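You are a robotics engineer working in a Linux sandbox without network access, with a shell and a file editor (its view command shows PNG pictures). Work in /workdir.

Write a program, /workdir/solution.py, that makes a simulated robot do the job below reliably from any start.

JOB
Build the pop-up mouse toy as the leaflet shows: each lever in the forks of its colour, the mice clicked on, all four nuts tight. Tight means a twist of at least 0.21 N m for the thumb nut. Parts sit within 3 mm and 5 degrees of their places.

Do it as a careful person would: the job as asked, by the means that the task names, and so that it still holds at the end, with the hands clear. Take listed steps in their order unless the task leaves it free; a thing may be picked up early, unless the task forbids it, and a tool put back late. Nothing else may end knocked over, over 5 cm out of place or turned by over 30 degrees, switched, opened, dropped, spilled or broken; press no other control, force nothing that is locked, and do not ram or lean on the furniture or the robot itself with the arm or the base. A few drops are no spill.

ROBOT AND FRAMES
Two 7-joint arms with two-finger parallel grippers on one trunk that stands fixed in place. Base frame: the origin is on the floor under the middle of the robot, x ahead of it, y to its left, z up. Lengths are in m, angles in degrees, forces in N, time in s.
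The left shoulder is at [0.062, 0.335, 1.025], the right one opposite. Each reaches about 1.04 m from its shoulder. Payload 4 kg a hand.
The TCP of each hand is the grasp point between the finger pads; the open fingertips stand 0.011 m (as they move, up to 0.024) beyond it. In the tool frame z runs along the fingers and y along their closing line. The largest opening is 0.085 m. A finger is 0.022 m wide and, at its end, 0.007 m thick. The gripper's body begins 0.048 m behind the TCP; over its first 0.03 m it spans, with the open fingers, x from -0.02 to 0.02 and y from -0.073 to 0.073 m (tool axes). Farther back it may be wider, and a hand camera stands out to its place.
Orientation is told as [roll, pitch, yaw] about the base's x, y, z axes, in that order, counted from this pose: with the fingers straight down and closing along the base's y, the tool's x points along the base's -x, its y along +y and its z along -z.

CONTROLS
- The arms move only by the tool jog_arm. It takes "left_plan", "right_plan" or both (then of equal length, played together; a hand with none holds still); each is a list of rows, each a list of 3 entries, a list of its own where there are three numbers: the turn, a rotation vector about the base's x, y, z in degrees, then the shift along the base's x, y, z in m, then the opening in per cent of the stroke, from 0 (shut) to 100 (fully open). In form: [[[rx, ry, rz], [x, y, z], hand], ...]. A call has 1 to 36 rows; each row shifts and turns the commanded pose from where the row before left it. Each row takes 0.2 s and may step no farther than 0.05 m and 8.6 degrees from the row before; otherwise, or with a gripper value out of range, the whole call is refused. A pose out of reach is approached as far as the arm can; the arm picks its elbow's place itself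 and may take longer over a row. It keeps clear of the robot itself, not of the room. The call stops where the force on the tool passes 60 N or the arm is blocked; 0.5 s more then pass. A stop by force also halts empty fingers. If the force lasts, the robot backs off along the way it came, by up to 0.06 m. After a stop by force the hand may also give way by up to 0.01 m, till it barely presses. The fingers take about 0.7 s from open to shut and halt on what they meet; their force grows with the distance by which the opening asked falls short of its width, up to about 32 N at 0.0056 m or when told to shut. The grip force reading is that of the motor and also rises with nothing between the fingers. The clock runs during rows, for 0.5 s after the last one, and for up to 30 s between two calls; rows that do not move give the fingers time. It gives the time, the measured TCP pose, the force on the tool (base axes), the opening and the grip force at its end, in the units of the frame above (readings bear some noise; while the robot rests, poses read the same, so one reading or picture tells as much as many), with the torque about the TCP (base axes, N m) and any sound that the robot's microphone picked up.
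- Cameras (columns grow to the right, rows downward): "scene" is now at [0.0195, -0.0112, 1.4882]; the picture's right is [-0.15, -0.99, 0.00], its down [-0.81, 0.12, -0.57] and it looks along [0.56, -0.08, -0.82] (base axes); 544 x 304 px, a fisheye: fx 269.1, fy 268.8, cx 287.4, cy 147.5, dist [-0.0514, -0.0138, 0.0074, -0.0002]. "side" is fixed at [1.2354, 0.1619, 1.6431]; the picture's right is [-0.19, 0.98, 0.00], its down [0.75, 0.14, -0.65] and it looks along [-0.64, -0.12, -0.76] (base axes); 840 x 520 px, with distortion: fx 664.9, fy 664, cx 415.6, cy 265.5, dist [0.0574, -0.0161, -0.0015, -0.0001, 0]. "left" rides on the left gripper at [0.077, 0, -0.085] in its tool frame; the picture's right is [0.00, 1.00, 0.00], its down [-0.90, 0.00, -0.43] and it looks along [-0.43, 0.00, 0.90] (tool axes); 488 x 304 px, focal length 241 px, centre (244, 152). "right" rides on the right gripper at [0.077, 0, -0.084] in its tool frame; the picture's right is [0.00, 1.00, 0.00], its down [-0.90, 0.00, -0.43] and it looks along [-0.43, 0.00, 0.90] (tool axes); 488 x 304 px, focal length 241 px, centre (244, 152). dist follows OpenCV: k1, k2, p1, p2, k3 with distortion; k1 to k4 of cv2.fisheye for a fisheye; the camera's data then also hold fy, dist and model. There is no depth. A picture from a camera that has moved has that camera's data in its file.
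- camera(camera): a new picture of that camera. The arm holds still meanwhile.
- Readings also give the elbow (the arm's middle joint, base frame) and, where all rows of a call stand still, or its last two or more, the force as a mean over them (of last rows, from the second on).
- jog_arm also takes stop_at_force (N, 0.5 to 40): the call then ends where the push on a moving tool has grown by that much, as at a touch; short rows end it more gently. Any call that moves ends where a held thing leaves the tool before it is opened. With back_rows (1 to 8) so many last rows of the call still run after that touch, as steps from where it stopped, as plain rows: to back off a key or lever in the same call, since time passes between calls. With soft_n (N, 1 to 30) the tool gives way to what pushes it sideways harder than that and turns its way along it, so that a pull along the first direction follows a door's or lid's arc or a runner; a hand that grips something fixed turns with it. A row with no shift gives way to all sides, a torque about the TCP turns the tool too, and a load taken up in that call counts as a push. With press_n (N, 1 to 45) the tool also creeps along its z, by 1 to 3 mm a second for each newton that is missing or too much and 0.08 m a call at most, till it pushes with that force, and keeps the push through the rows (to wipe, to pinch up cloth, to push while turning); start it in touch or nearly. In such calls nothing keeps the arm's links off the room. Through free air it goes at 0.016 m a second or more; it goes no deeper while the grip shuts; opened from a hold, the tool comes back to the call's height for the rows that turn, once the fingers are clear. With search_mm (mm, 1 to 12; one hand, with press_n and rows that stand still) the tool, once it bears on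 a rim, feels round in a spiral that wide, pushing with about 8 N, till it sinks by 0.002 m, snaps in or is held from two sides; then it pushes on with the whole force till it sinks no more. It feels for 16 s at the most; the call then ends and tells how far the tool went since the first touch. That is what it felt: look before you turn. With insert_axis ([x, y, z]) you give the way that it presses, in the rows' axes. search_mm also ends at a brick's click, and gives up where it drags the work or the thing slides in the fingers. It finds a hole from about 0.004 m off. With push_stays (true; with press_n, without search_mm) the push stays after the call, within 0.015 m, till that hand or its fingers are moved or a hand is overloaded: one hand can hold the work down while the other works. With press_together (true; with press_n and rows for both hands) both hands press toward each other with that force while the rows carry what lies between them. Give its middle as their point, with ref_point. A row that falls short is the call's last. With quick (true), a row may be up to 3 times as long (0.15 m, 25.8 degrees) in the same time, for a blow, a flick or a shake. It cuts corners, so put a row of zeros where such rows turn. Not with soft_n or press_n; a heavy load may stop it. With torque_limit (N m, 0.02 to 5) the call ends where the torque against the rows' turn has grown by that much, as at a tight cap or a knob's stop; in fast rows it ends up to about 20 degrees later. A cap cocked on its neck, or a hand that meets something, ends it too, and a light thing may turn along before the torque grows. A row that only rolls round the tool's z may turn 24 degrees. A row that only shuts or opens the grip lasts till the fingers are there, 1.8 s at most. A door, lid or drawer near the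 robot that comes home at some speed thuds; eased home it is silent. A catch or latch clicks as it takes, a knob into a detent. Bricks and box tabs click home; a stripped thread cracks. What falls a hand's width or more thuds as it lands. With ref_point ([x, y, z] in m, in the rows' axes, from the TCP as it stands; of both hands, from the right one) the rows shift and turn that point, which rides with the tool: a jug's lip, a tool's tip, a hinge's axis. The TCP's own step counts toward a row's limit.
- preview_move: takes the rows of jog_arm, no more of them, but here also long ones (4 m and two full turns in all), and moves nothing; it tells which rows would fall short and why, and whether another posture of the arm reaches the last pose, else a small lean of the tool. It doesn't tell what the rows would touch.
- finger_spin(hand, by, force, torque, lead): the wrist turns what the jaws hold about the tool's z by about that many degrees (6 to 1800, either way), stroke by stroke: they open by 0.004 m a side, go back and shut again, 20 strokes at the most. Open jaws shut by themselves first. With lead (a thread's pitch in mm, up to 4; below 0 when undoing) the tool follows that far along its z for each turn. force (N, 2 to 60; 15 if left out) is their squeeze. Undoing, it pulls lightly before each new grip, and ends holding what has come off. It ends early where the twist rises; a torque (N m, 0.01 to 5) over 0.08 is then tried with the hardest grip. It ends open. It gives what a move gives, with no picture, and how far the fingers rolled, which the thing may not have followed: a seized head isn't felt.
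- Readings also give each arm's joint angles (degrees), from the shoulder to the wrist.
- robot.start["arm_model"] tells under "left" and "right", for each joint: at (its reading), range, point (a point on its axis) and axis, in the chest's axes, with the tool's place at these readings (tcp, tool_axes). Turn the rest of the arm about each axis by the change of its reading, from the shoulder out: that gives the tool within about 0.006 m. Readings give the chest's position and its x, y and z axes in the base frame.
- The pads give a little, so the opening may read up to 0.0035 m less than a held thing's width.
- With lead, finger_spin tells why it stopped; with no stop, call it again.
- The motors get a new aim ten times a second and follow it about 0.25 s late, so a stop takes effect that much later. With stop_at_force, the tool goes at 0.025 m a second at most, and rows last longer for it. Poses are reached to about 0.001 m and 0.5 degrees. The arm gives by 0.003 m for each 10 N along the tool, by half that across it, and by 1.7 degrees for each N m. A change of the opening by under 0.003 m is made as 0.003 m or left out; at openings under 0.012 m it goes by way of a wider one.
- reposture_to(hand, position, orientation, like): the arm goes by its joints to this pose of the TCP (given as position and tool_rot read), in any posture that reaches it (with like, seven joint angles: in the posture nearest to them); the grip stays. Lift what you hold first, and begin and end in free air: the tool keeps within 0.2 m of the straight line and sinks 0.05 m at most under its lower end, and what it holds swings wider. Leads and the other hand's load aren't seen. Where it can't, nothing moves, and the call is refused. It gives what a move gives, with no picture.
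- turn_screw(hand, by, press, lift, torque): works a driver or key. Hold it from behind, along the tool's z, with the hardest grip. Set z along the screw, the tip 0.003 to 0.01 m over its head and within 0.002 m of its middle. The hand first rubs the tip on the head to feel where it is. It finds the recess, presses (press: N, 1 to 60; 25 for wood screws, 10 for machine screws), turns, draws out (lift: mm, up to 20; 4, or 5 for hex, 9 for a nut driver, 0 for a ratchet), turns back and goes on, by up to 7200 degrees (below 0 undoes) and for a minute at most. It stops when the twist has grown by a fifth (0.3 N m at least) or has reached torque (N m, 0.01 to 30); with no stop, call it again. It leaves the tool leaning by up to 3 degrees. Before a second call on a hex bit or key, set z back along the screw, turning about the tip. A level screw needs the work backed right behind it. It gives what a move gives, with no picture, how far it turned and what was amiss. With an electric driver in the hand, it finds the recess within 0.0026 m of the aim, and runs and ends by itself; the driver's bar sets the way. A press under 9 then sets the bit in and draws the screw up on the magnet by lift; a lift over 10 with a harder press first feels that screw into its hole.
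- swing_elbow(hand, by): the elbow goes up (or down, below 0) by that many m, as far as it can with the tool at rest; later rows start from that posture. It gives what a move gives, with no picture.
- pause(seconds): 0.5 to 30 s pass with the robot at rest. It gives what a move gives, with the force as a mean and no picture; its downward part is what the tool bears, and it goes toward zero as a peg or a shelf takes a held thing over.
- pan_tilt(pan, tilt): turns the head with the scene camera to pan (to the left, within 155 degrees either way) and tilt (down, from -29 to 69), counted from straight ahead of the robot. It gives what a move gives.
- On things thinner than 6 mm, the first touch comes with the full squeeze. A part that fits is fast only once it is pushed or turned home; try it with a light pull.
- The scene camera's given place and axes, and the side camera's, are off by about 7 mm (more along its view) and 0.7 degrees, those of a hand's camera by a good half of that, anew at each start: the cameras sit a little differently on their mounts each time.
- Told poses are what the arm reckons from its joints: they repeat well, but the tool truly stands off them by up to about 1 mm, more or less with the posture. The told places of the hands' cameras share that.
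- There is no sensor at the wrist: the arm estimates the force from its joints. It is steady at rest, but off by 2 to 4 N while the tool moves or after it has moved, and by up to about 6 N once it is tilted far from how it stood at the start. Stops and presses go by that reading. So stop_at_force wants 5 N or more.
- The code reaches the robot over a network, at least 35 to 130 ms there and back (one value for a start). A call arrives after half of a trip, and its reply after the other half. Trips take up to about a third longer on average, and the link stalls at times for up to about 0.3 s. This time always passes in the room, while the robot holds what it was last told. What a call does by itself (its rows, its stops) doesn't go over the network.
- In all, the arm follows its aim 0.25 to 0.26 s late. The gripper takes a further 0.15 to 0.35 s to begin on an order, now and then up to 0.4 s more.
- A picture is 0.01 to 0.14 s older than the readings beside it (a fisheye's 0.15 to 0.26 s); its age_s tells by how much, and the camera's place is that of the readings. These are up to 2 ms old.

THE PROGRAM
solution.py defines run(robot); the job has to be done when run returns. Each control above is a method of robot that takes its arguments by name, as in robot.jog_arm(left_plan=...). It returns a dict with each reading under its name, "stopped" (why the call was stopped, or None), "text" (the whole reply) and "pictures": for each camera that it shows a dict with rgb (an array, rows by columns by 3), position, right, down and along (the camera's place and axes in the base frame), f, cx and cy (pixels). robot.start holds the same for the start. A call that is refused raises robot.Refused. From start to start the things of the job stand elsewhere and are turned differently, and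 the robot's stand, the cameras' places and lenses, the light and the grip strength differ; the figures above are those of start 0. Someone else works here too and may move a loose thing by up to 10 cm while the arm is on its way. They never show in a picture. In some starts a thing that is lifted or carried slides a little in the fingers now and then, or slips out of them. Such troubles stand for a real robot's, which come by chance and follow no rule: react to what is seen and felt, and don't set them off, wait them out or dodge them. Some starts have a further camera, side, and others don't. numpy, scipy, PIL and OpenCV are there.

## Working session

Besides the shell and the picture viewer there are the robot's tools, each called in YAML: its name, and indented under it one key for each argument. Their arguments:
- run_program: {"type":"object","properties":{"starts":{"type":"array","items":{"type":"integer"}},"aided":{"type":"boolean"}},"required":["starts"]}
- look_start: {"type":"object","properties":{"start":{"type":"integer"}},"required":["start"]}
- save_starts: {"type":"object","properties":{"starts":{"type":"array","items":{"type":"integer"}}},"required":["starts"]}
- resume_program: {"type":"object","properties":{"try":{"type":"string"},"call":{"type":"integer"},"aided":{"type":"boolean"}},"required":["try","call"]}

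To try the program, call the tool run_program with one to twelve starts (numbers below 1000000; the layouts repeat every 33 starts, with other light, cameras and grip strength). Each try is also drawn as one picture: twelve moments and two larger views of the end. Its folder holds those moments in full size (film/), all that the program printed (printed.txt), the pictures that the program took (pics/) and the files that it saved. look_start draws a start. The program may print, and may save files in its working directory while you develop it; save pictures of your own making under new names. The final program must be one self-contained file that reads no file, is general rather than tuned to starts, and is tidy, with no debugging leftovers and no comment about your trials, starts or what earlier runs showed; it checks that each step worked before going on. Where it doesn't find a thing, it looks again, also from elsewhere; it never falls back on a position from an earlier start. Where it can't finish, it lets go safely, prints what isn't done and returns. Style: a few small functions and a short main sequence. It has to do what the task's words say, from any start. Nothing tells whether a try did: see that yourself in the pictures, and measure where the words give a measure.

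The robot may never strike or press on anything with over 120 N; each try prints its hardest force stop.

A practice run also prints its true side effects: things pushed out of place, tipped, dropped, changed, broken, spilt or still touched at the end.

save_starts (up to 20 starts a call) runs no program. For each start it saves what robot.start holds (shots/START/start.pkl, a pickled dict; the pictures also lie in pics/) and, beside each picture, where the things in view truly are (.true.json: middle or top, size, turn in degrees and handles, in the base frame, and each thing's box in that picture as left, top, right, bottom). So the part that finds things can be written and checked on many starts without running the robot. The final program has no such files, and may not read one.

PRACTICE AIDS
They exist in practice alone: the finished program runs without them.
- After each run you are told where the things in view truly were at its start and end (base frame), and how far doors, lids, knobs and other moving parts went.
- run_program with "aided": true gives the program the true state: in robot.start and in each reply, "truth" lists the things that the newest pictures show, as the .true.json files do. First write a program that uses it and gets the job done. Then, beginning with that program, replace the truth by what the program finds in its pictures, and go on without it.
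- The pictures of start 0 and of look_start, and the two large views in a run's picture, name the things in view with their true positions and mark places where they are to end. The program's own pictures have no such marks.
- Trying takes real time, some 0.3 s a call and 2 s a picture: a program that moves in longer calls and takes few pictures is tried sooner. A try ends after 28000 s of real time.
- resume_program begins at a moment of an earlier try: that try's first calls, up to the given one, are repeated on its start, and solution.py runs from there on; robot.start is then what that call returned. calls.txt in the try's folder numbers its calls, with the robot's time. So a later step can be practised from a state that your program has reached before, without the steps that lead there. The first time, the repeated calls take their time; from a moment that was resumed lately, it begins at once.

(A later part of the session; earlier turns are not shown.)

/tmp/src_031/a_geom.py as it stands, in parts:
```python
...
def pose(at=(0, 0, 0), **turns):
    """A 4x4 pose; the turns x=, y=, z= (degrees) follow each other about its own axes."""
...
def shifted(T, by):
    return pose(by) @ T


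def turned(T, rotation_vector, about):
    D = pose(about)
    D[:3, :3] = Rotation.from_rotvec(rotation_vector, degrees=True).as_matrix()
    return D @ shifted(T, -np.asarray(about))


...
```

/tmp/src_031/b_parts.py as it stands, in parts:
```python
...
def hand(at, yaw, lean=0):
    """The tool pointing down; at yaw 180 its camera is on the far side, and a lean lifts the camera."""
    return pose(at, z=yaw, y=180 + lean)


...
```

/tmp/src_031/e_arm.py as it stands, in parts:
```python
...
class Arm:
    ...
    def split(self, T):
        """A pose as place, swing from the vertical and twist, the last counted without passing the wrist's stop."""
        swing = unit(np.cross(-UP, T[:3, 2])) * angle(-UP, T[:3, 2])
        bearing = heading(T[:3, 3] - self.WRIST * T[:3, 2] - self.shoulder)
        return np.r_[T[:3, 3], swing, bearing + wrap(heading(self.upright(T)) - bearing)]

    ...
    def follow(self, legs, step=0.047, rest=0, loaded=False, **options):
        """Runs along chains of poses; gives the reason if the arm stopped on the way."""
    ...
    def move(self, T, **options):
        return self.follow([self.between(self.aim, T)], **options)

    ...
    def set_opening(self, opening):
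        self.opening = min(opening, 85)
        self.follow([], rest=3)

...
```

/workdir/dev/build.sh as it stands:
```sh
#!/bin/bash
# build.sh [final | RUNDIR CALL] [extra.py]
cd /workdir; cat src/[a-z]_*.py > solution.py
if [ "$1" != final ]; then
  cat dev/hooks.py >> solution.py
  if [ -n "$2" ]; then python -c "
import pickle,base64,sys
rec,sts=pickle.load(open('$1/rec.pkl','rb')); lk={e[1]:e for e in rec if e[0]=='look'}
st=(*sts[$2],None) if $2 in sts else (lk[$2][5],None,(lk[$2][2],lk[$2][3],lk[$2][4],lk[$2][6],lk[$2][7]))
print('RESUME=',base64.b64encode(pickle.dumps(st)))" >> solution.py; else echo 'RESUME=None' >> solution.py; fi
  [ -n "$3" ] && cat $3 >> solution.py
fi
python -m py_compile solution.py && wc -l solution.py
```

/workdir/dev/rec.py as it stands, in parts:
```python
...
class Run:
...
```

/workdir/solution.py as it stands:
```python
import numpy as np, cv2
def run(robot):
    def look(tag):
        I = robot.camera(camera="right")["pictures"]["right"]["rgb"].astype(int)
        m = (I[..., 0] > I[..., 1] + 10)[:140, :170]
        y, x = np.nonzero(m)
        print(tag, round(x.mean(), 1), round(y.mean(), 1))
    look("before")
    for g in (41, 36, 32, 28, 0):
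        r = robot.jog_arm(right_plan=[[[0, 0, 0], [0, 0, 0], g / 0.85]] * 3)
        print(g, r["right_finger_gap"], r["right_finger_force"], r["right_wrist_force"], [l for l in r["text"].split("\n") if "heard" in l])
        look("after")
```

```bash
cd /workdir; dev/build.sh; tail -12 runs/033_start211/calls.txt; python - <<'E'
import cv2,glob,numpy as np,os
fs=sorted(glob.glob('runs/033_start211/pics/*.png'),key=lambda f:int(os.path.basename(f).split('_')[0]))[-4:]
I=[cv2.resize(cv2.imread(f),(780,486),interpolation=cv2.INTER_CUBIC) for f in fs]
cv2.imwrite('/tmp/o.png',np.vstack([np.hstack(I[:2]),np.hstack(I[2:])]))
E
for r in runs/02[56]_* runs/03[01]_*; do echo $r $(grep -A25 -m1 '^== cheese board' $r/log.txt | grep -A8 -m1 '^- grip' | grep -o ' g3[0-9.]*\|see_held.*' | tr '\n' ' ' | sed 's/see_held \[[^]]*\]//'); done
```

```text
1878 solution.py
349 699.6 s jog_arm
350 699.7 s camera
351 701.1 s jog_arm
352 701.2 s camera
353 702.8 s jog_arm
354 702.9 s camera
355 704.4 s jog_arm
356 704.5 s camera
357 705.7 s jog_arm
358 705.8 s camera
359 707.0 s jog_arm
360 707.1 s camera
runs/025_start149 g33.3 g33.3 d[0.1 -0.1 0.7][-0.1 -0.1 0.1] score 0.75
runs/025_start150
runs/025_start151 g33.3 g33.3 d[-0.4 -0.5 -0.8][-0.1 0.1 -0.5] score 0.82
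runs/025_start153 g33.2 g33.2 d[0.0 0.0 -0.4][-0.1 0.2 0.1] score 0.83
runs/025_start157 g33.2 g33.2 d[-0.3 0.1 -1.0][-0.2 0.1 0.1] score 0.79
runs/025_start158 g33.1 g33.1 d[0.1 -0.2 -0.7][-0.1 -0.0 -0.3] score 0.83
runs/026_start159 g33.2 g33.2 d[-0.5 0.3 0.1][-0.2 0.0 -0.5] score 0.83
runs/026_start160 g33.2 g33.2 d[-0.6 -0.1 0.4][-0.1 -0.0 -0.3] score 0.84
runs/026_start163 g33.3 g33.3 d[-0.1 -0.6 -0.2][0.0 -0.0 -0.6] score 0.86
runs/026_start164 g33.1 g33.1 d[-0.0 -0.4 -0.4][0.2 -0.1 -0.3] score 0.81
runs/026_start178 g33.1 g33.1 d[-0.4 -0.5 0.1][-0.1 -0.0 -0.3] score 0.86
runs/026_start179 g33.3 g33.3 d[0.2 -0.1 -0.6][-0.2 0.0 -0.1] score 0.82
runs/030_start202 g33.1 g33.1 d[-0.0 -0.1 -1.0][0.0 0.2 0.4] score 0.81
runs/030_start203 g33.3 g33.3 d[0.1 0.2 -0.7][0.1 -0.0 -0.1] score 0.85
runs/030_start204 g33.1 g33.1 d[-0.3 0.4 -0.4][-0.1 -0.1 0.4] score 0.82
runs/030_start205 g33.6 g33.6 d[0.1 -0.5 -0.5][0.1 0.0 -0.5] score 0.85
runs/030_start206 g33.2 g33.2 d[0.2 -0.1 -0.3][0.1 -0.1 -0.2] score 0.82
runs/030_start207 g33.2 g33.2 d[-0.3 0.2 -0.3][-0.1 -0.1 -0.0] score 0.84
runs/031_start208 g33.2 g33.2 d[-0.3 0.5 0.3][-0.1 -0.0 0.4] score 0.80
runs/031_start209 g33.7 g33.7 d[-0.4 0.6 -0.4][0.1 0.1 0.8] score 0.84
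runs/031_start210 g33.3 g33.3 d[0.0 -0.1 -0.9][-0.2 0.1 0.1] score 0.83
runs/031_start211 g33.3 g33.3 d[-0.3 -0.5 1.4][0.2 -0.3 0.2] score 0.82
runs/031_start212 g33.5 g33.5 d[0.3 -0.3 -0.6][-0.1 -0.0 -0.7] score 0.79
runs/031_start213 g33.1 g33.1 d[-0.1 -0.1 0.1][0.1 0.0 -0.4] score 0.80
runs/031_start214 g33.2 g33.2 d[-0.4 0.0 -0.7][-0.2 -0.0 -0.1] score 0.84
runs/031_start215
```

View /tmp/o.png

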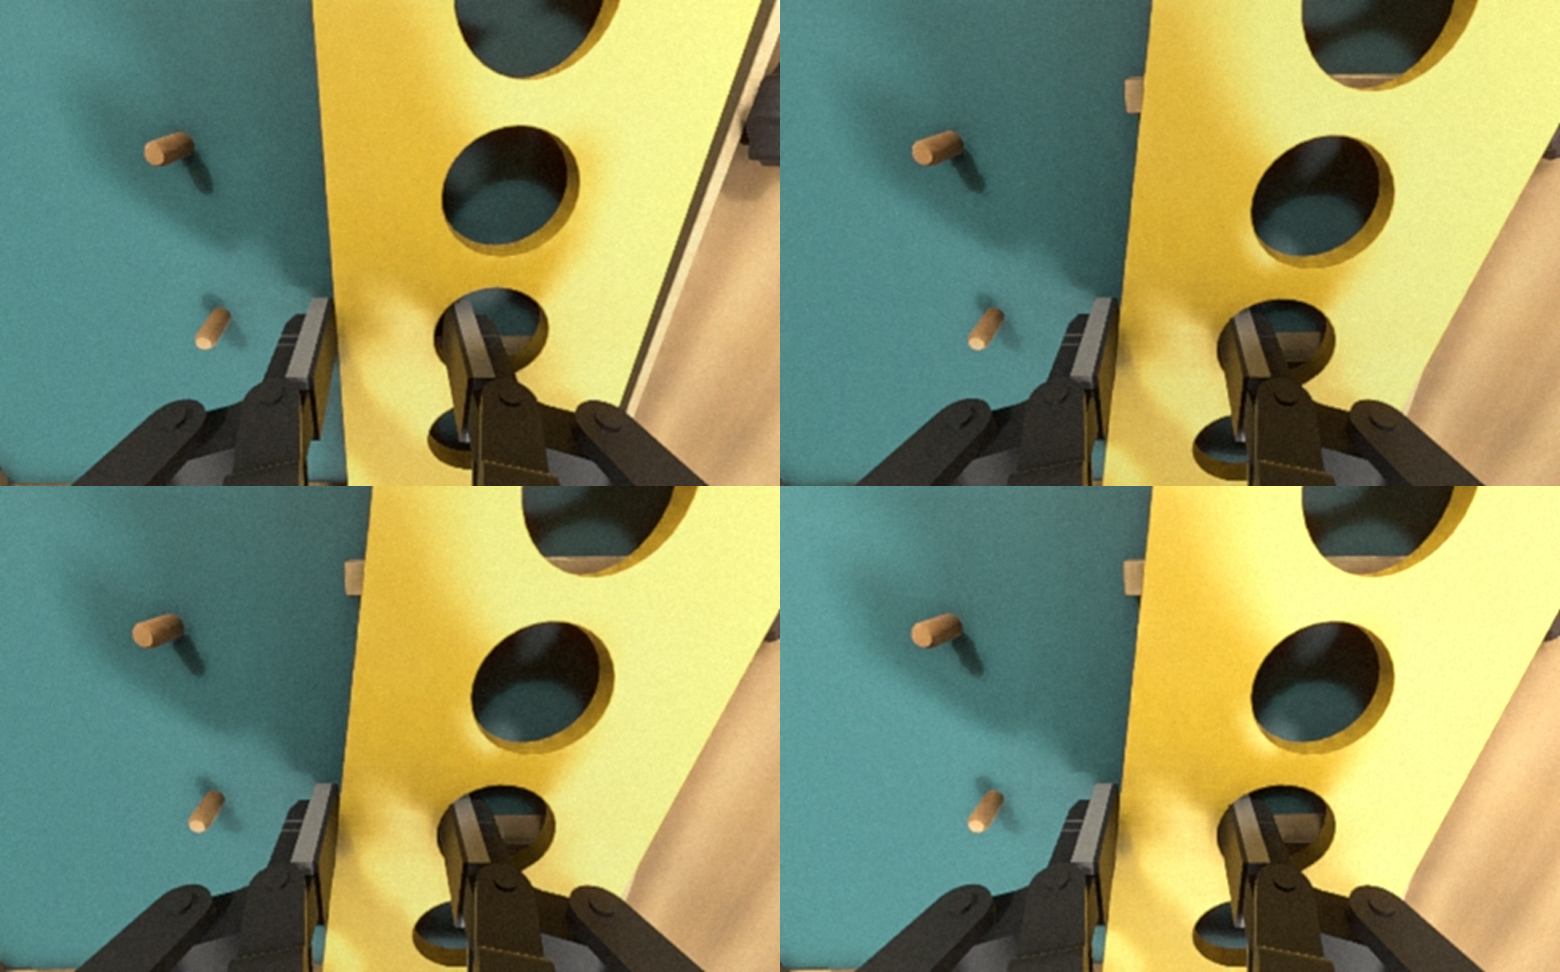

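```bash
cd /workdir; cat src/[a-z]_*.py > solution.py; cat >> solution.py <<'E'
def run(robot):
    arm = Arm(robot, "right"); arm.opening = 47
    dice = np.random.default_rng(1)
    def look():
        r = robot.camera(camera="right")
        I = r["pictures"]["right"]["rgb"].astype(int)
        y, x = np.nonzero((I[..., 0] > I[..., 1] + 10)[:140, :165])
        b = [t for t in r["truth"] if "board" in t["name"]][0]
        return np.array([x.mean(), y.mean()]), b
    p0, b = look()
    for k in range(48):
        dz = (0, -3, 2.5, -6)[k % 4]
        B = pose((*b["centre"][:2], 0.771), z=b["yaw"] + 90)
        n = dice.normal(size=6) * (0.5, 0.7, 0.3, 0.4, 0.5, 0.3)
        T = B @ hand(mm(-31.5 + n[0], -23 + n[1], 21.2 + dz + n[2]), -90)
        T = turned(T, n[3:], T[:3, 3])
        arm.opening = 47
        arm.move(T, step=0.003, rest=1)
        arm.opening = 0
        st = arm.follow([], rest=3); g = arm.gap
        N = pose((0.685, -0.395, 0.771)) @ hand(mm(-31.5, -23, 21.2 + dz + 0.5), -90)
        arm.move(N, step=0.003, rest=1)
        arm.set_opening(47)
        arm.move(shifted(N, -UP * dz * MM), step=0.003, rest=1)
        p, b = look()
        print(k, dz, n.round(1), round(g, 1), (p - p0).round(1), b["centre"], b["yaw"], st or "")
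        p0 = p
E
```

```text
(no output)
```

resume_program:
  try: "031_start211"
  call: 349
  aided: true

```text
start 211: the program ran to its end; ended at 1019 s after 289 calls; force stops 0; side effects: none; picture: runs/034_start211/film.png
truly, at the start (base frame, m): toy base middle [0.639, -0.075, 0.795], turned -96.0 degrees; red paddle lever middle [0.654, 0.183, 0.78], turned -90.0 degrees; green paddle lever middle [0.701, 0.372, 0.775], turned -157.0 degrees; blue paddle lever middle [0.654, 0.119, 0.78], turned -90.0 degrees; white paddle lever middle [0.654, 0.247, 0.78], turned -90.0 degrees; wooden spacer middle [0.473, -0.595, 0.778], turned -43.0 degrees; wooden spacer middle [0.59, -0.363, 0.783], turned -90.0 degrees; wooden spacer middle [0.59, -0.427, 0.783], turned -90.0 degrees; wooden spacer middle [0.602, -0.514, 0.783], turned -147.0 degrees; cheese board middle [0.685, -0.395, 0.775], turned -90.0 degrees; mouse head middle [0.605, 0.291, 0.767], turned -153.0 degrees; mouse head middle [0.52, 0.247, 0.768], turned -90.0 degrees; mouse head middle [0.791, 0.058, 0.76], turned 18.0 degrees; mouse head middle [0.463, -0.021, 0.76], turned -171.0 degrees; thumb nut middle [0.478, -0.109, 0.757], turned 125.0 degrees; thumb nut middle [0.71, -0.244, 0.757], turned -177.0 degrees
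truly, at the end (base frame, m): toy base middle [0.616, -0.075, 0.795], turned -97.0 degrees; red paddle lever middle [0.591, -0.002, 0.795], turned -96.0 degrees; green paddle lever middle [0.586, -0.049, 0.795], turned -96.0 degrees; blue paddle lever middle [0.58, -0.093, 0.795], turned -97.0 degrees; white paddle lever middle [0.575, -0.14, 0.795], turned -97.0 degrees; wooden spacer middle [0.586, -0.176, 0.792], turned -44.0 degrees; wooden spacer middle [0.678, 0.023, 0.792], turned -91.0 degrees; wooden spacer middle [0.654, -0.184, 0.792], turned -52.0 degrees; wooden spacer middle [0.61, 0.03, 0.792], turned -99.0 degrees; cheese board middle [0.684, -0.395, 0.775], turned -90.0 degrees; mouse head middle [0.631, -0.146, 0.814], turned -96.0 degrees; mouse head middle [0.636, -0.1, 0.815], turned -96.0 degrees; mouse head middle [0.646, -0.008, 0.814], turned -96.0 degrees; mouse head middle [0.641, -0.055, 0.815], turned -96.0 degrees; thumb nut middle [0.476, -0.228, 0.757], turned 180.0 degrees; thumb nut middle [0.708, -0.234, 0.757], turned 172.0 degrees
] 33.3 [ 0.4 -1.5] [0.684, -0.395, 0.775] -90.0 
19 -6 [ 0.   0.  -0.2  0.2 -0.5  0.2] 33.3 [-0.4  0.3] [0.685, -0.395, 0.775] -90.0 
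20 0 [ 0.8 -1.1 -0.7  0.2  1.3 -0.3] 33.6 [-0.3  0.5] [0.684, -0.395, 0.775] -92.0 
21 -3 [-0.6  0.4 -0.3 -0.2 -0.2  0.2] 33.3 [-1.9  0.2] [0.684, -0.395, 0.775] -90.0 
22 2.5 [-0.2  0.2 -0.1 -0.3 -0.2 -0.3] 33.3 [2.4 0.7] [0.684, -0.394, 0.775] -91.0 
23 -6 [ 0.  -0.8 -0.3  0.6 -0.  -0. ] 33.3 [-1.8 -0.1] [0.684, -0.395, 0.775] -90.0 
24 0 [ 0.3 -0.3 -0.1  0.2  0.1 -0.3] 33.6 [ 0.9 -2.4] [0.685, -0.395, 0.775] -91.0 
25 -3 [ 0.4 -0.4 -0.3 -0.4 -0.2  0.5] 33.3 [0.2 1.5] [0.685, -0.394, 0.775] -91.0 
26 2.5 [-0.6  0.1 -0.6 -0.   0.4 -0.1] 33.3 [ 0.4 -0.3] [0.684, -0.395, 0.775] -90.0 
27 -6 [-0.3  0.2  0.2  0.3  1.   0.1] 33.3 [-0.7  0.4] [0.683, -0.394, 0.775] -90.0 
28 0 [-0.3 -0.1 -0.   0.  -0.   0.1] 33.3 [-0.7 -0.3] [0.684, -0.395, 0.775] -90.0 
29 -3 [-0.8  0.6 -0.2 -0.5  0.3  0.4] 33.3 [0.8 0.6] [0.684, -0.395, 0.775] -91.0 
30 2.5 [ 0.2  0.1 -0.3  1.1  0.4 -0.3] 33.3 [-1.8 -2.1] [0.684, -0.395, 0.775] -90.0 
31 -6 [-0.4  0.1 -0.5  0.1 -0.2  0.4] 33.3 [2.4 2.1] [0.684, -0.395, 0.775] -90.0 
32 0 [ 0.5 -1.9  0.  -0.6  0.6  0.1] 33.6 [-2.3 -1.1] [0.685, -0.395, 0.775] -92.0 
33 -3 [ 0.3 -0.7  0.5  0.8 -0.5  0.1] 33.3 [-0.1  0.8] [0.684, -0.395, 0.775] -91.0 
34 2.5 [-0.3 -0.  -0.4  0.7 -0.5 -0.1] 33.3 [ 1.6 -0.5] [0.684, -0.395, 0.775] -90.0 
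35 -6 [ 0.3 -0.5 -0.1 -0.2 -0.1 -0.4] 33.3 [-0.1 -0.3] [0.684, -0.395, 0.775] -90.0 
36 0 [-0.2 -0.1 -0.1  0.  -0.1  0.2] 33.6 [-1.   0.2] [0.684, -0.395, 0.775] -91.0 
37 -3 [-0.2 -0.1 -0.2 -0.2 -0.6  0.2] 33.3 [0.4 1.7] [0.685, -0.395, 0.775] -91.0 
38 2.5 [-0.6 -0.5  0.1  0.2 -0.2 -0.6] 33.3 [-0.4 -0.6] [0.684, -0.394, 0.775] -90.0 
39 -6 [ 0.2  0.2 -0.4  0.3 -0.4 -0.3] 33.3 [ 1.9 -2. ] [0.683, -0.395, 0.775] -89.0 
40 0 [ 0.  -0.1  0.1 -0.6  0.9 -0.2] 33.3 [-1.1  1.6] [0.684, -0.395, 0.775] -90.0 
41 -3 [-0.8  0.4 -0.1  0.1 -0.2 -0. ] 33.3 [-0.7  0.5] [0.684, -0.395, 0.775] -89.0 
42 2.5 [ 0.1 -0.5  0.2 -0.2 -0.4  0. ] 33.3 [-0.4 -0.9] [0.684, -0.394, 0.775] -90.0 
43 -6 [ 0.2 -0.2 -0.3  0.2 -0.9 -0.3] 33.3 [1.7 0.1] [0.684, -0.394, 0.775] -90.0 
44 0 [ 0.  -1.   0.  -0.   0.4 -0.3] 33.3 [-1.4 -1.3] [0.684, -0.395, 0.775] -90.0 
45 -3 [-0.3  0.2 -0.7  1.2 -0.3 -0.2] 33.3 [0.2 2. ] [0.684, -0.394, 0.775] -90.0 
46 2.5 [ 0.4 -0.  -0.5  0.3  0.4 -0.1] 33.3 [ 1.2 -0.2] [0.684, -0.395, 0.775] -90.0 
47 -6 [-0.1  0.3 -0.3  0.2  0.1 -0.2] 32.8 [-2.2 -0.7] [0.684, -0.395, 0.775] -90.0
```

```bash
cd /workdir; cp solution.py /tmp/gripexp.py; dev/build.sh; head -20 runs/034_start211/printed.txt
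```

```text
1878 solution.py
0 0 [ 0.2  0.6  0.1 -0.5  0.5  0.1] 33.3 [2.  2.1] [0.684, -0.394, 0.775] -90.0 
1 -3 [-0.3  0.4  0.1  0.1  0.   0.2] 33.3 [0.6 0.7] [0.684, -0.395, 0.775] -90.0 
2 2.5 [-0.4 -0.1 -0.1  0.2  0.  -0.1] 33.3 [ 0.1 -0.4] [0.684, -0.395, 0.775] -90.0 
3 -6 [-0.4 -0.2  0.  -0.1  0.6  0.3] 33.3 [-1.   0.5] [0.684, -0.395, 0.775] -91.0 
4 0 [-1.4 -1.3 -0.1 -0.2  0.1  0.1] 33.6 [-21.9 -10.4] [0.685, -0.395, 0.775] -91.0 
5 -3 [ 1.1 -0.8 -0.1  0.8  0.3  0.2] 33.3 [0.5 0.6] [0.684, -0.395, 0.775] -90.0 
6 2.5 [-0.3 -1.2  0.1  0.  -0.6 -0.2] 33.6 [0.8 2.6] [0.684, -0.394, 0.775] -91.0 
7 -6 [-0.  -0.7 -0.   0.   0.  -0.2] 33.3 [12.9 38.3] [0.684, -0.394, 0.775] -90.0 
8 0 [ 0.3  0.6  0.1 -0.3  0.4 -0.2] 33.3 [-0.3  0.4] [0.684, -0.395, 0.775] -90.0 
9 -3 [ 0.4 -0.8  0.3 -0.  -0.6 -0.1] 33.3 [0.5 0.7] [0.685, -0.395, 0.775] -91.0 
10 2.5 [ 0.   0.2 -0.3 -0.4  0.1 -0.1] 33.3 [-1.8 -1.7] [0.684, -0.395, 0.775] -90.0 
11 -6 [ 0.1  0.5 -0.5  0.1  0.6 -0.1] 33.3 [1.4 1.7] [0.683, -0.395, 0.775] -89.0 
12 0 [-0.4  0.5  0.1  0.4 -0.2 -0.4] 33.3 [-0.6  0.4] [0.684, -0.394, 0.775] -90.0 
13 -3 [-0.1 -0.3  0.2  0.1 -0.8 -0.4] 33.3 [-0.1 -2.3] [0.684, -0.395, 0.775] -90.0 
14 2.5 [ 0.4  0.5 -0.2 -0.   0.2  0.1] 33.3 [0.1 0.9] [0.683, -0.395, 0.775] -90.0 
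15 -6 [ 0.4  0.2 -0.  -0.1  0.5 -0.7] 33.3 [ 0.4 -0.4] [0.684, -0.395, 0.775] -89.0 
16 0 [-0.1  0.  -0.4  0.1 -0.3  0.3] 33.3 [-1.2  0.7] [0.685, -0.395, 0.775] -89.0 
17 -3 [-0.1  0.5  0.4  0.2 -0.4 -0.5] 33.3 [0.7 0.8] [0.684, -0.395, 0.775] -91.0 
18 2.5 [ 0.9 -0.1 -0.2  0.1 -0.1  0.3] 33.3 [ 0.4 -1.5] [0.684, -0.395, 0.775] -90.0 
19 -6 [ 0.   0.  -0.2  0.2 -0.5  0.2] 33.3 [-0.4  0.3] [0.685, -0.395, 0.775] -90.0 
```

```bash
cd /workdir/dev; python -c "
import os; print(os.cpu_count(), os.sched_getaffinity(0))"; sed -n '1268,1285p;1317,1328p;1389,1401p;1443,1454p' ../runs/031_start211/log.txt | sed 's/ q\[[^]]*\]//; s/ M\[[^]]*\]//' | cut -c1-190
```

```text
2 {0, 1}
== make_room (state at call 738, t2103)
- draw_base
plan 0.2s base left w28 pick [564.6 -89.8 804.0 -180.0 -19.1 -7.7] lean 19 put [564.6 -89.8 804.0 -180.0 -19.1 -7.7] lean 19 final True
  #739 t2110 jog_ar l 20  p[564.8 -89.5 872.8] r[0.3 19.4 172.5] F[0.5 -2.2 -0.2] g85.1  
    settle base with the board 0.73 0.7s
see_base [617.6 -73.9 750.5 -0.1 0.3 -7.6] d[1.5 -0.4 0.9][-0.1 -0.6 0.1] 
- grip
  #741 t2112 jog_ar l 4  p[565.6 -90.2 872.8] r[0.3 19.4 172.5] F[0.3 -1.6 -0.1] g33.9  
  #742 t2114 jog_ar l 3  p[565.2 -90.5 828.9] r[-0.1 19.7 172.4] F[0.2 0.7 0.9] g33.9  
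  #743 t2116 jog_ar l 8 {'stop_at_force': 7} p[565.8 -90.3 804.4] r[-0.1 19.7 172.4] F[0.1 -0.6 -0.1] g33.9  
  #744 t2118 jog_ar l 3  p[565.7 -89.8 804.4] r[-0.2 19.7 172.4] F[0.4 1.8 -0.2] g28.0  
  #745 t2120 jog_ar l 7  p[602.3 -92.1 804.4] r[-0.1 19.3 172.4] F[-4.6 -0.2 1.2] g28.0  
  #746 t2122 jog_ar l 2  p[602.3 -92.1 804.4] r[0.0 19.4 172.4] F[-0.8 -0.6 0.4] g28.0  
  #747 t2123 jog_ar l 3  p[602.3 -92.1 804.4] r[0.0 19.4 172.4] F[-0.4 -0.6 0.0] g33.6  
  #748 t2125 jog_ar l 5  p[601.9 -92.1 883.6] r[0.0 19.4 172.4] F[0.2 0.8 -1.1] g33.6  
  #749 t2127 jog_ar l 3  p[602.2 -92.1 884.7] r[0.0 19.4 172.3] F[-0.7 -0.2 -0.7] g85.1  
    settle base with the board 0.74 0.7s
see_base [654.0 -76.5 750.4 -0.1 0.3 -7.5] d[-0.1 -0.7 0.0][-0.1 0.3 0.1] 
== make_room (state at call 794, t2197)
- draw_base
plan 0.2s base left w28 pick [600.9 -92.8 803.9 -179.7 -19.3 -7.7] lean 19 put [600.9 -92.8 803.9 -179.7 -19.3 -7.7] lean 19 final True
  #795 t2220 jog_ar l 21  p[600.6 -92.4 873.2] r[-0.5 19.0 172.5] F[0.4 -0.6 0.6] g85.1  
    settle base with the board 0.73 0.8s
see_base [654.0 -76.5 750.2 -0.1 0.3 -7.5] d[1.3 -0.3 0.3][-0.4 -0.3 0.1] 
- grip
  #797 t2222 jog_ar l 4  p[601.6 -92.9 873.6] r[0.2 19.6 172.7] F[0.4 0.2 0.1] g33.6  
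  #798 t2224 jog_ar l 3  p[602.4 -92.8 845.9] r[0.1 20.8 172.6] F[-8.5 5.1 23.1] g34.7  
  #799 t2225 jog_ar l 12 {'stop_at_force': 7} p[601.2 -93.2 845.0] r[0.2 20.3 172.6] F[-3.4 0.0 1.1] g30.4 STOP row 3 (left hand) touch 
over None [-0.8 -0.5 41.0]
!! grip: Mishap the fingers met something beside the base
== make_room (state at call 851, t2334)
- draw_base
plan 0.2s base left w28 pick [608.3 -46.7 805.6 -179.7 -19.5 -7.7] lean 19 put [608.3 -46.7 805.6 -179.7 -19.5 -7.7] lean 19 final True
  #852 t2339 jog_ar r 15  p[399.4 -560.0 1000.1] r[0.2 0.1 154.9] F[-0.5 1.2 -1.0] g85.1  
  #853 t2344 jog_ar l 20  p[608.4 -46.9 872.7] r[-0.3 19.4 172.2] F[0.8 0.4 0.1] g84.8  
    settle base with the board 0.74 0.7s
see_base [654.0 -76.6 750.5 0.0 0.3 -7.6] d[-0.1 -0.8 -1.0][-0.3 -0.2 0.0] 
- grip
  #855 t2346 jog_ar l 4  p[608.2 -46.9 873.0] r[-0.2 19.9 172.2] F[0.7 0.5 -0.2] g33.9  
  #856 t2348 jog_ar l 3  p[608.4 -48.2 845.8] r[0.0 21.1 172.2] F[-9.3 2.2 23.2] g34.7  
  #857 t2349 jog_ar l 12 {'stop_at_force': 7} p[607.8 -47.9 846.4] r[0.0 20.6 172.2] F[-4.0 0.7 4.7] g30.4 STOP row 3 (left hand) touch 
over None [-0.3 -0.6 42.2]
!! grip: Mishap the fingers met something beside the base
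== make_room (state at call 905, t2450)
- draw_base
plan 0.2s base right w28 pick [607.4 -47.0 804.0 179.6 19.6 172.1] lean 20 put [607.4 -47.0 804.0 179.6 19.6 172.1] lean 20 final True
  #906 t2456 jog_ar r 14  p[607.8 -47.2 873.1] r[0.6 -19.5 -8.0] F[-0.3 2.3 1.4] g85.1  
    settle base with the board 0.64 0.9s
see_base [655.5 -76.0 750.8 0.0 -0.3 -7.7] d[2.2 0.1 0.8][-0.4 -0.7 0.0] 
- grip
  #908 t2458 jog_ar r 4  p[609.2 -46.5 872.9] r[-0.1 -20.3 -7.4] F[0.3 0.5 1.3] g33.6  
  #909 t2460 jog_ar r 3  p[609.2 -44.8 845.8] r[0.1 -21.7 -7.6] F[-9.3 -2.2 27.0] g34.7  
  #910 t2461 jog_ar r 12 {'stop_at_force': 7} p[607.9 -45.6 844.1] r[-0.1 -21.1 -7.6] F[-3.2 0.7 2.0] g30.4 STOP row 3 (right hand) touch 
over None [-1.1 1.0 40.0]
!! grip: Mishap the fingers met something beside the base
```

```bash
cd /workdir/dev; grep -n -B9 '^!! \(grip\|descend\|nudge\|plan\)' ../runs/031_start210/log.txt | grep -v '    settle' | sed 's/ q\[[^]]*\]//; s/ M\[[^]]*\]//' | cut -c1-190 | head -50; echo; grep -n -B12 '^!! \(grip\|line_up\)' ../runs/031_start208/log.txt | grep -v '    settle'| sed 's/ q\[[^]]*\]//; s/ M\[[^]]*\]//' | cut -c1-190 | head -40
```

```text
140-see_part green lever [493.3 333.7 756.0 -0.5 0.2 86.7] d[1.3 1.4 1.8][0.5 0.8 0.1] 
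142-see_around 0.1s lever tray d[0.6 1.1 1.9][0.3 -0.5 -0.1]
143-plan 0.2s green lever left w12 pick [494.8 360.2 777.7 180.0 -9.8 86.7] lean 10 put [635.4 -9.5 806.1 179.7 -9.8 -1.5] lean 10 final True
144-- grip
145-  #99 t197 jog_ar l 4  p[494.7 360.3 826.0] r[-0.1 9.7 -93.3] F[0.5 0.0 -0.3] g18.0  
146-  #100 t198 jog_ar l 2  p[494.7 359.8 802.2] r[-0.1 9.7 -93.3] F[0.1 0.3 0.2] g18.0  
147-  #101 t201 jog_ar l 8 {'stop_at_force': 7} p[495.1 359.5 781.1] r[0.0 9.6 -93.3] F[-0.2 1.7 1.8] g18.0 STOP row 8 (left hand) touch 
148-over None [0.3 -0.7 3.4]
149:!! grip: Mishap the fingers met something beside the green lever
--
188-see_part green lever [493.4 333.7 755.9 -0.5 0.1 86.7] d[1.9 1.2 2.2][0.5 -0.4 0.1] 
190-see_around 0.1s lever tray d[2.2 0.1 -1.1][-0.2 -0.1 0.1]
191-plan 0.2s green lever left w12 pick [496.1 380.2 777.5 180.0 -9.9 86.7] lean 10 put [654.4 -10.3 805.4 179.7 -9.6 -1.6] lean 10 final True
192-- grip
193-  #150 t302 jog_ar l 4  p[495.4 380.1 824.8] r[0.0 9.9 -93.3] F[-0.5 -0.6 -0.2] g17.5  
194-  #151 t303 jog_ar l 2  p[496.1 380.4 802.5] r[0.0 9.9 -93.3] F[0.2 -0.1 1.5] g17.5  
195-  #152 t306 jog_ar l 8 {'stop_at_force': 7} p[496.2 380.6 781.2] r[0.1 9.9 -93.3] F[0.9 0.6 2.0] g17.5 STOP row 8 (left hand) touch 
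196-over None [0.1 0.4 3.7]
197:!! grip: Mishap the fingers met something beside the green lever
--
236-see_part green lever [493.4 333.6 755.8 -0.4 0.1 86.8] d[1.5 1.2 1.0][0.7 0.3 0.4] 
238-see_around 0.1s lever tray d[1.6 1.7 2.6][-0.0 -0.3 0.2]
239-plan 0.2s green lever left w12 pick [495.1 363.6 776.7 180.0 0.1 86.8] lean 0 put [637.6 -10.3 804.8 179.7 0.4 -1.7] lean 1 final True
240-- grip
241-  #201 t411 jog_ar l 4  p[495.3 363.4 825.3] r[0.2 -0.1 -93.3] F[-0.5 -0.2 -1.1] g18.5  
242-  #202 t412 jog_ar l 2  p[494.2 363.5 801.7] r[0.2 -0.1 -93.2] F[0.0 0.2 0.6] g18.5  
243-  #203 t415 jog_ar l 8 {'stop_at_force': 7} p[495.2 363.3 780.3] r[0.2 -0.1 -93.2] F[0.2 -0.7 1.4] g18.5 STOP row 8 (left hand) touch 
244-over None [0.1 -0.3 3.6]
245:!! grip: Mishap the fingers met something beside the green lever
--
437-  #327 t649 jog_ar l 4  p[666.0 -103.0 859.7] r[0.2 15.8 178.2] F[-0.8 0.0 0.9] g85.3  
439-see_base [650.6 -33.7 749.4 -0.6 0.2 -1.6] d[-0.4 -0.3 0.1][-0.3 0.3 -0.0] 
442-see_part white lever [609.1 -101.7 779.9 -179.5 -3.0 -2.6] d[3.0 -0.7 -3.6][-179.0 6.5 -4.8] 
443-misfit white lever [3.2 -0.4 -4.3 -178.9 -3.2 -1.1] across 3.3 up -4.3 turn 178.9 fast False 
444-inspect white lever False
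445-- approach
446:!! plan: Mishap no way to move the white lever
447:!! plan: Mishap no way to move the white lever

41-plan 0.2s red lever left w12 pick [648.5 182.8 790.9 180.0 9.9 0.2] lean 10 put [617.3 -25.3 806.2 179.9 10.0 0.1] lean 10 final True
42-- grip
43-  #47 t74 jog_ar l 4  p[648.0 182.6 840.1] r[-0.2 -9.9 -179.9] F[0.6 -1.0 0.2] g26.0  
44-  #48 t76 jog_ar l 2  p[648.4 183.0 815.1] r[-0.2 -10.0 -179.9] F[1.0 0.1 1.7] g26.0  
45-  #49 t78 jog_ar l 8 {'stop_at_force': 7} p[648.7 183.4 790.5] r[0.2 -10.1 -180.0] F[-0.1 -0.2 0.4] g26.0  
46-  #50 t80 jog_ar l 3  p[648.8 183.4 791.0] r[0.2 -10.0 -180.0] F[-0.2 0.1 0.6] g12.0  
47-- line_up
48-  #51 t83 jog_ar l 13  p[617.2 -25.5 887.2] r[0.1 -10.0 -179.9] F[-0.9 0.9 0.6] g12.0  
49-see_held [563.3 -25.5 864.9 -0.1 0.1 0.5] d[-0.4 0.1 -0.5][0.0 0.1 0.4] score 0.70 
51-see_base [606.1 -94.5 749.8 -0.1 0.3 0.2] d[-0.9 0.0 -0.8][0.1 0.2 0.1] 
52-  #53 t86 jog_ar l 5  p[616.8 -26.2 847.9] r[0.2 -9.9 -179.9] F[-0.2 0.7 0.8] g0.0 STOP row 3 (left hand): the held thing left the tool 
53:!! line_up: Mishap the red lever was lost over its seat
--
787-see_part nut [410.4 -223.4 757.6 -0.0 -0.0 60.3] d[-1.4 0.8 0.4][-0.0 1.0 45.0] 
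789-see_around 0.1s spacer tray d[1.1 0.5 1.4][-0.3 0.4 -0.1]
790-plan 0.6s nut left w29 pick [410.4 -223.4 777.2 180.0 -0.0 0.3] lean 0 put [655.1 13.1 855.9 -179.7 -0.1 -14.0] lean 0 final True
791-- grip
792-  #418 t869 jog_ar l 4  p[411.0 -223.3 827.2] r[0.3 -0.1 -180.0] F[-0.1 0.1 -0.6] g42.8  
793-  #419 t870 jog_ar l 2  p[409.8 -223.4 802.3] r[-0.2 0.0 -180.0] F[0.3 0.5 0.7] g42.8  
794-  #420 t872 jog_ar l 8 {'stop_at_force': 7} p[410.7 -223.1 777.2] r[-0.2 0.1 -179.5] F[-0.2 -0.4 0.6] g42.8  
795-  #421 t874 jog_ar l 3  p[410.6 -223.2 777.2] r[-0.2 0.1 -179.5] F[-0.3 -0.3 0.5] g0.0  
796:!! grip: Mishap the fingers missed the nut
```

```bash
cd /workdir/dev; export OMP_NUM_THREADS=1 OPENBLAS_NUM_THREADS=1; grep '^survey' ../runs/031_start210/log.txt | python -c "
import sys
for l in sys.stdin: print(l[:11],[p.strip() for p in l.split(';') if 'green' in p or 'white' in p or 'lever tray' in p])"; sed -n '280,450p' ../runs/031_start210/log.txt | grep -v 'jog_ar . [0-9]*  p\[[0-9.]* [-0-9.]* 9[67]' | grep -v '^survey' | sed 's/ q\[[^]]*\]//; s/ M\[[^]]*\]//' | cut -c1-170 | awk 'NR<16 || /== white/ {p=(NR<16)?0:1; print; next} p' | head -85; python -c "
from rec import *
r=Run('031_start210'); print(*[c for c in r.looks if 90<c<400])"
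```

```text
survey 74s  ['lever tray 0.79 [659.0 263.2 748.7 -0.5 0.0 0.1]', 'green lever 0.76 [492.0 332.2 754.2 -1.4 0.6 86.6]', 'white lever 0.77 [693.8 295.4 767.6 -0.7 0.1 0.1]']
survey 13s  ['lever tray 0.80 [658.8 263.6 748.6 -0.7 0.1 0.1]', 'green lever 0.78 [491.6 332.6 753.7 -0.1 0.7 86.6]', 'white lever 0.76 [693.8 295.5 768.0 -0.1 -0.2 0.1]']
survey 13s  ['lever tray 0.81 [659.5 263.3 749.3 -0.5 -0.1 0.0]', 'green lever 0.77 [491.9 332.3 754.8 -0.7 0.8 86.4]', 'white lever 0.75 [694.8 295.7 769.6 1.0 -0.6 -0.1]']
survey 13s  ['lever tray 0.80 [659.2 263.3 748.1 -0.6 0.1 -0.0]', 'green lever 0.75 [492.2 332.5 754.8 -2.6 2.4 86.7]', 'white lever 0.73 [694.5 294.7 769.0 -1.5 -0.0 -0.4]']
survey 12s  ['lever tray 0.82 [659.7 263.2 748.8 -0.6 -0.0 0.0]', 'green lever 0.75 [607.5 -9.2 783.6 -0.2 -0.2 -1.9]', 'white lever 0.68 [620.2 -102.1 782.9 -0.2 -4.8 -2.5]']
  #248 t508 jog_ar l 19  p[493.8 359.8 825.5] r[0.0 -7.5 86.8] F[0.6 1.1 -0.3] g84.8  
    settle green lever 0.84 0.2s
see_part green lever [492.9 334.4 756.3 0.0 -1.1 86.8] d[0.7 1.9 1.5][3.6 2.4 0.0] 
    settle lever tray 0.87 0.0s
see_around 0.1s lever tray d[1.3 2.3 2.9][-0.1 -0.2 0.1]
plan 0.2s green lever left w12 pick [494.4 360.5 778.6 -180.0 11.1 -93.2] lean 11 put [634.2 -9.8 805.7 -179.7 9.5 178.4] lean 10 final True
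- grip
  #250 t511 jog_ar l 4  p[494.3 360.3 825.7] r[-0.1 -11.1 86.9] F[-0.4 0.0 0.9] g17.5  
  #251 t512 jog_ar l 2  p[494.2 360.6 803.5] r[-0.1 -11.2 87.0] F[-0.2 -0.5 1.1] g17.5  
  #252 t514 jog_ar l 8 {'stop_at_force': 7} p[494.5 360.9 778.5] r[-0.1 -11.1 86.9] F[-1.2 -0.2 1.8] g17.5  
  #253 t516 jog_ar l 3  p[494.5 360.9 778.4] r[-0.1 -11.1 86.5] F[0.2 -0.1 1.3] g12.0  
- line_up
  #254 t521 jog_ar l 20  p[634.7 -10.6 887.6] r[-0.2 -9.5 -1.6] F[-1.0 -0.1 -0.9] g12.0  
see_held [608.1 -10.1 864.2 -0.3 0.7 -1.2] d[0.1 -0.2 -1.9][-0.1 0.2 0.5] score 0.80 
    settle base 0.75 0.5s
== white lever (state at call 281, t570)
- approach
plan 0.2s white lever left w12 pick [756.0 294.3 790.8 180.0 -10.0 -0.4] lean 10 put [667.7 -102.3 806.4 179.6 -9.9 -1.5] lean 10 final True
  #282 t576 jog_ar l 13  p[756.0 294.0 840.8] r[0.1 9.9 179.3] F[-0.5 -0.6 -0.4] g85.3  
    settle white lever 0.72 0.2s
see_part white lever [687.1 296.1 764.4 -0.0 -3.9 0.1] d[-7.4 1.4 -4.6][1.5 -3.9 0.5] 
    settle lever tray 0.88 0.0s
see_around 0.1s lever tray d[0.3 -0.5 0.8][0.1 0.2 -0.0]
plan 0.2s white lever left w12 pick [746.9 296.2 790.4 180.0 -13.9 0.1] lean 14 put [667.7 -102.3 806.4 179.6 -9.9 -1.5] lean 10 final True
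- grip
  #284 t579 jog_ar l 4  p[747.4 296.1 840.9] r[0.0 13.9 -179.8] F[0.0 -0.6 0.4] g26.0  
  #285 t580 jog_ar l 2  p[746.4 296.0 814.8] r[0.0 13.9 -179.8] F[-0.3 -0.7 0.5] g26.0  
  #286 t582 jog_ar l 8 {'stop_at_force': 7} p[747.0 296.7 790.5] r[0.0 13.8 -179.8] F[0.1 -1.1 2.7] g26.0  
  #287 t584 jog_ar l 3  p[747.1 296.5 791.0] r[0.0 13.9 -179.8] F[0.1 -1.2 3.2] g12.0  
- line_up
  #288 t589 jog_ar l 22  p[667.6 -102.9 886.7] r[0.5 9.7 178.2] F[-0.7 0.7 -1.4] g12.0  
see_held [605.2 -101.4 869.0 -0.4 6.1 -1.9] d[-0.8 -0.3 3.8][0.2 5.8 0.0] score 0.58 
    settle base 0.73 0.5s
see_base [650.3 -33.9 749.4 -0.6 0.3 -1.5] d[-0.6 -0.6 -0.8][-0.1 0.1 0.0] 
  #290 t592 jog_ar l 5  p[665.6 -102.3 834.4] r[0.4 15.4 178.7] F[1.1 0.7 1.3] g12.0  
see_held [605.1 -101.7 810.6 -0.4 0.4 -1.1] d[-0.2 -0.3 -0.0][-0.0 0.0 0.3] score 0.61 
    settle base 0.83 0.4s
see_base [651.0 -33.4 749.3 -0.3 -0.1 -1.5] d[0.7 0.5 -0.1][0.3 -0.4 -0.0] 
- lower
  #292 t594 jog_ar l 2  p[666.8 -102.1 826.4] r[0.5 15.8 178.3] F[0.0 -0.2 1.0] g12.0  
  #293 t598 jog_ar l 15 {'stop_at_force': 6} p[666.4 -101.7 817.7] r[0.5 15.9 178.3] F[-0.7 -0.5 1.3] g12.0 STOP row 11 (left hand) touch 
over white lever [0.0 0.5 9.8]
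  #294 t599 jog_ar l 2  p[667.9 -102.3 826.6] r[-0.1 16.0 178.1] F[-0.4 -0.4 -1.1] g12.0  
  #295 t602 jog_ar l 15 {'stop_at_force': 6} p[667.7 -103.4 817.0] r[-0.1 16.0 178.1] F[0.0 -0.4 0.2] g12.0 STOP row 11 (left hand) touch 
over white lever [1.3 -1.2 9.1]
  #296 t603 jog_ar l 2  p[666.6 -100.8 826.7] r[0.4 16.0 178.3] F[0.5 -0.7 -0.5] g12.0  
  #297 t606 jog_ar l 15 {'stop_at_force': 6} p[666.4 -100.7 817.0] r[0.4 15.9 178.2] F[-0.1 -0.2 2.2] g12.0 STOP row 11 (left hand) touch 
over white lever [0.0 1.5 9.1]
  #298 t607 jog_ar l 2  p[666.6 -100.6 826.5] r[0.4 16.0 178.2] F[-0.1 -0.5 -1.5] g12.0  
  #299 t610 jog_ar l 15 {'stop_at_force': 6} p[666.4 -101.0 816.7] r[0.4 15.9 178.2] F[1.4 -0.1 2.0] g12.0 STOP row 11 (left hand) touch 
over white lever [0.0 1.2 8.8]
  #300 t611 jog_ar l 2  p[665.1 -102.5 825.8] r[0.4 16.0 178.2] F[-0.4 -0.5 -0.4] g12.0  
  #301 t614 jog_ar l 15 {'stop_at_force': 6} p[665.0 -102.7 816.6] r[0.4 15.9 178.2] F[1.0 -0.1 2.4] g12.0 STOP row 11 (left hand) touch 
over white lever [-1.4 -0.5 8.7]
  #302 t615 jog_ar l 2  p[665.8 -102.9 825.5] r[-0.1 15.9 178.1] F[-0.3 -0.4 -0.6] g12.0  
  #303 t618 jog_ar l 15 {'stop_at_force': 6} p[665.9 -103.3 816.5] r[-0.1 15.9 178.1] F[0.3 -1.0 2.0] g12.0 STOP row 11 (left hand) touch 
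over white lever [-0.5 -1.1 8.6]
  #304 t619 jog_ar l 2  p[666.7 -102.7 826.3] r[0.6 15.9 178.2] F[-0.8 0.0 -0.2] g12.0  
  #305 t622 jog_ar l 15 {'stop_at_force': 6} p[666.8 -102.7 815.9] r[0.5 15.9 178.2] F[0.2 -0.6 0.4] g12.0 STOP row 12 (left hand) touch 
over white lever [0.4 -0.5 8.0]
- slide_home
  #306 t623 jog_ar l 1  p[666.7 -104.0 817.2] r[0.5 16.0 178.2] F[-0.4 -0.9 0.1] g12.0  
  #307 t625 jog_ar l 4 {'stop_at_force': 7} p[666.9 -103.8 811.7] r[0.6 15.7 178.2] F[-1.1 -0.9 5.9] g12.0  
over white lever [-0.0 -0.6 3.8]
  #308 t626 jog_ar l 1  p[668.2 -103.2 812.1] r[0.1 15.7 178.5] F[-0.9 -0.8 0.1] g12.0  
  #309 t627 jog_ar l 2 {'stop_at_force': 8} p[668.3 -102.9 811.3] r[0.4 16.1 178.6] F[1.2 -1.2 4.7] g12.0  
over white lever [1.4 0.3 3.4]
  #310 t628 jog_ar l 1  p[667.1 -102.6 813.1] r[0.4 16.1 178.1] F[-0.9 -0.9 -1.2] g12.0  
  #311 t630 jog_ar l 2 {'stop_at_force': 9} p[667.2 -102.7 810.9] r[0.4 15.9 178.1] F[-0.9 0.8 3.8] g12.0  
over white lever [0.3 0.5 3.0]
  #312 t630 jog_ar l 1  p[666.1 -102.7 811.4] r[0.4 16.1 178.1] F[-0.5 -0.5 -1.3] g12.0  
  #313 t632 jog_ar l 2 {'stop_at_force': 10} p[666.4 -102.7 810.6] r[0.4 15.9 178.1] F[-1.1 -0.6 3.5] g12.0  
over white lever [-0.5 0.5 2.7]
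  #314 t633 jog_ar l 1  p[666.3 -102.9 811.3] r[0.4 16.1 178.1] F[-1.0 -1.1 -0.5] g12.0  
  #315 t634 jog_ar l 2 {'stop_at_force': 11} p[666.3 -103.6 810.3] r[0.3 15.5 178.3] F[0.2 -0.3 4.8] g12.0  
over white lever [-0.6 -0.4 2.4]
  #316 t635 jog_ar l 1  p[666.5 -103.8 811.9] r[0.1 15.8 178.3] F[1.5 -0.3 -1.0] g12.0  
  #317 t636 jog_ar l 2 {'stop_at_force': 12} p[666.5 -103.8 810.3] r[0.3 15.5 178.7] F[-1.1 0.7 4.3] g12.0  
over white lever [-0.4 -0.6 2.4]
  #318 t637 jog_ar l 1  p[667.3 -103.7 810.8] r[0.4 16.0 178.3] F[-0.8 0.7 -0.3] g12.0  
  #319 t638 jog_ar l 2 {'stop_at_force': 13} p[667.2 -104.4 810.3] r[0.3 15.8 178.2] F[-1.1 1.1 4.3] g12.0  
over white lever [0.3 -1.2 2.4]
  #320 t639 jog_ar l 1  p[668.4 -103.2 812.1] r[0.4 16.0 178.2] F[-0.9 0.0 -0.6] g12.0  
  #321 t640 jog_ar l 2 {'stop_at_force': 14} p[668.7 -103.5 810.0] r[0.4 15.8 178.2] F[0.2 0.2 3.7] g12.0  
over white lever [1.8 -0.3 2.1]
96 98 149 200 249 255 257 264 266 272 274 281 283 289 291 328 376 386 392 394
```

```bash
cd /workdir/dev; export OMP_NUM_THREADS=1 OPENBLAS_NUM_THREADS=1; sed -n '428,448p' ../runs/031_start210/log.txt | sed 's/ q\[[^]]*\]//; s/ M\[[^]]*\]//' | cut -c1-170;  Z=1.6 C=2 python rec.py /tmp/o.png 031_start210 98 200 283 289 291 328
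```

```text
over white lever [1.8 -0.3 2.1]
  #322 t642 jog_ar l 1  p[667.7 -102.1 810.1] r[0.3 16.0 178.2] F[0.5 -1.2 -0.3] g12.0  
  #323 t643 jog_ar l 2 {'stop_at_force': 15} p[668.8 -103.0 809.6] r[0.4 16.0 178.3] F[1.4 -1.6 2.9] g12.0  
over white lever [1.9 0.2 1.7]
  #324 t644 jog_ar l 1  p[668.8 -103.0 809.6] r[0.3 16.0 178.2] F[0.6 -1.2 1.0] g12.0  
over white lever [1.9 0.2 1.7]
- let_go
  #325 t646 jog_ar l 3  p[668.8 -103.0 809.6] r[0.3 16.0 178.2] F[0.0 -1.2 0.3] g26.0  
  #326 t647 jog_ar l 4  p[666.1 -102.9 844.8] r[0.4 16.0 178.2] F[-0.9 -0.6 -0.9] g26.0  
  #327 t649 jog_ar l 4  p[666.0 -103.0 859.7] r[0.2 15.8 178.2] F[-0.8 0.0 0.9] g85.3  
    settle base 0.67 0.5s
see_base [650.6 -33.7 749.4 -0.6 0.2 -1.6] d[-0.4 -0.3 0.1][-0.3 0.3 -0.0] 
    settle white lever 0.66 0.4s
    settle white lever 0.73 0.6s
see_part white lever [609.1 -101.7 779.9 -179.5 -3.0 -2.6] d[3.0 -0.7 -3.6][-179.0 6.5 -4.8] 
misfit white lever [3.2 -0.4 -4.3 -178.9 -3.2 -1.1] across 3.3 up -4.3 turn 178.9 fast False 
inspect white lever False
- approach
!! plan: Mishap no way to move the white lever
!! plan: Mishap no way to move the white lever
!! approach: Mishap no way to move the white lever
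```

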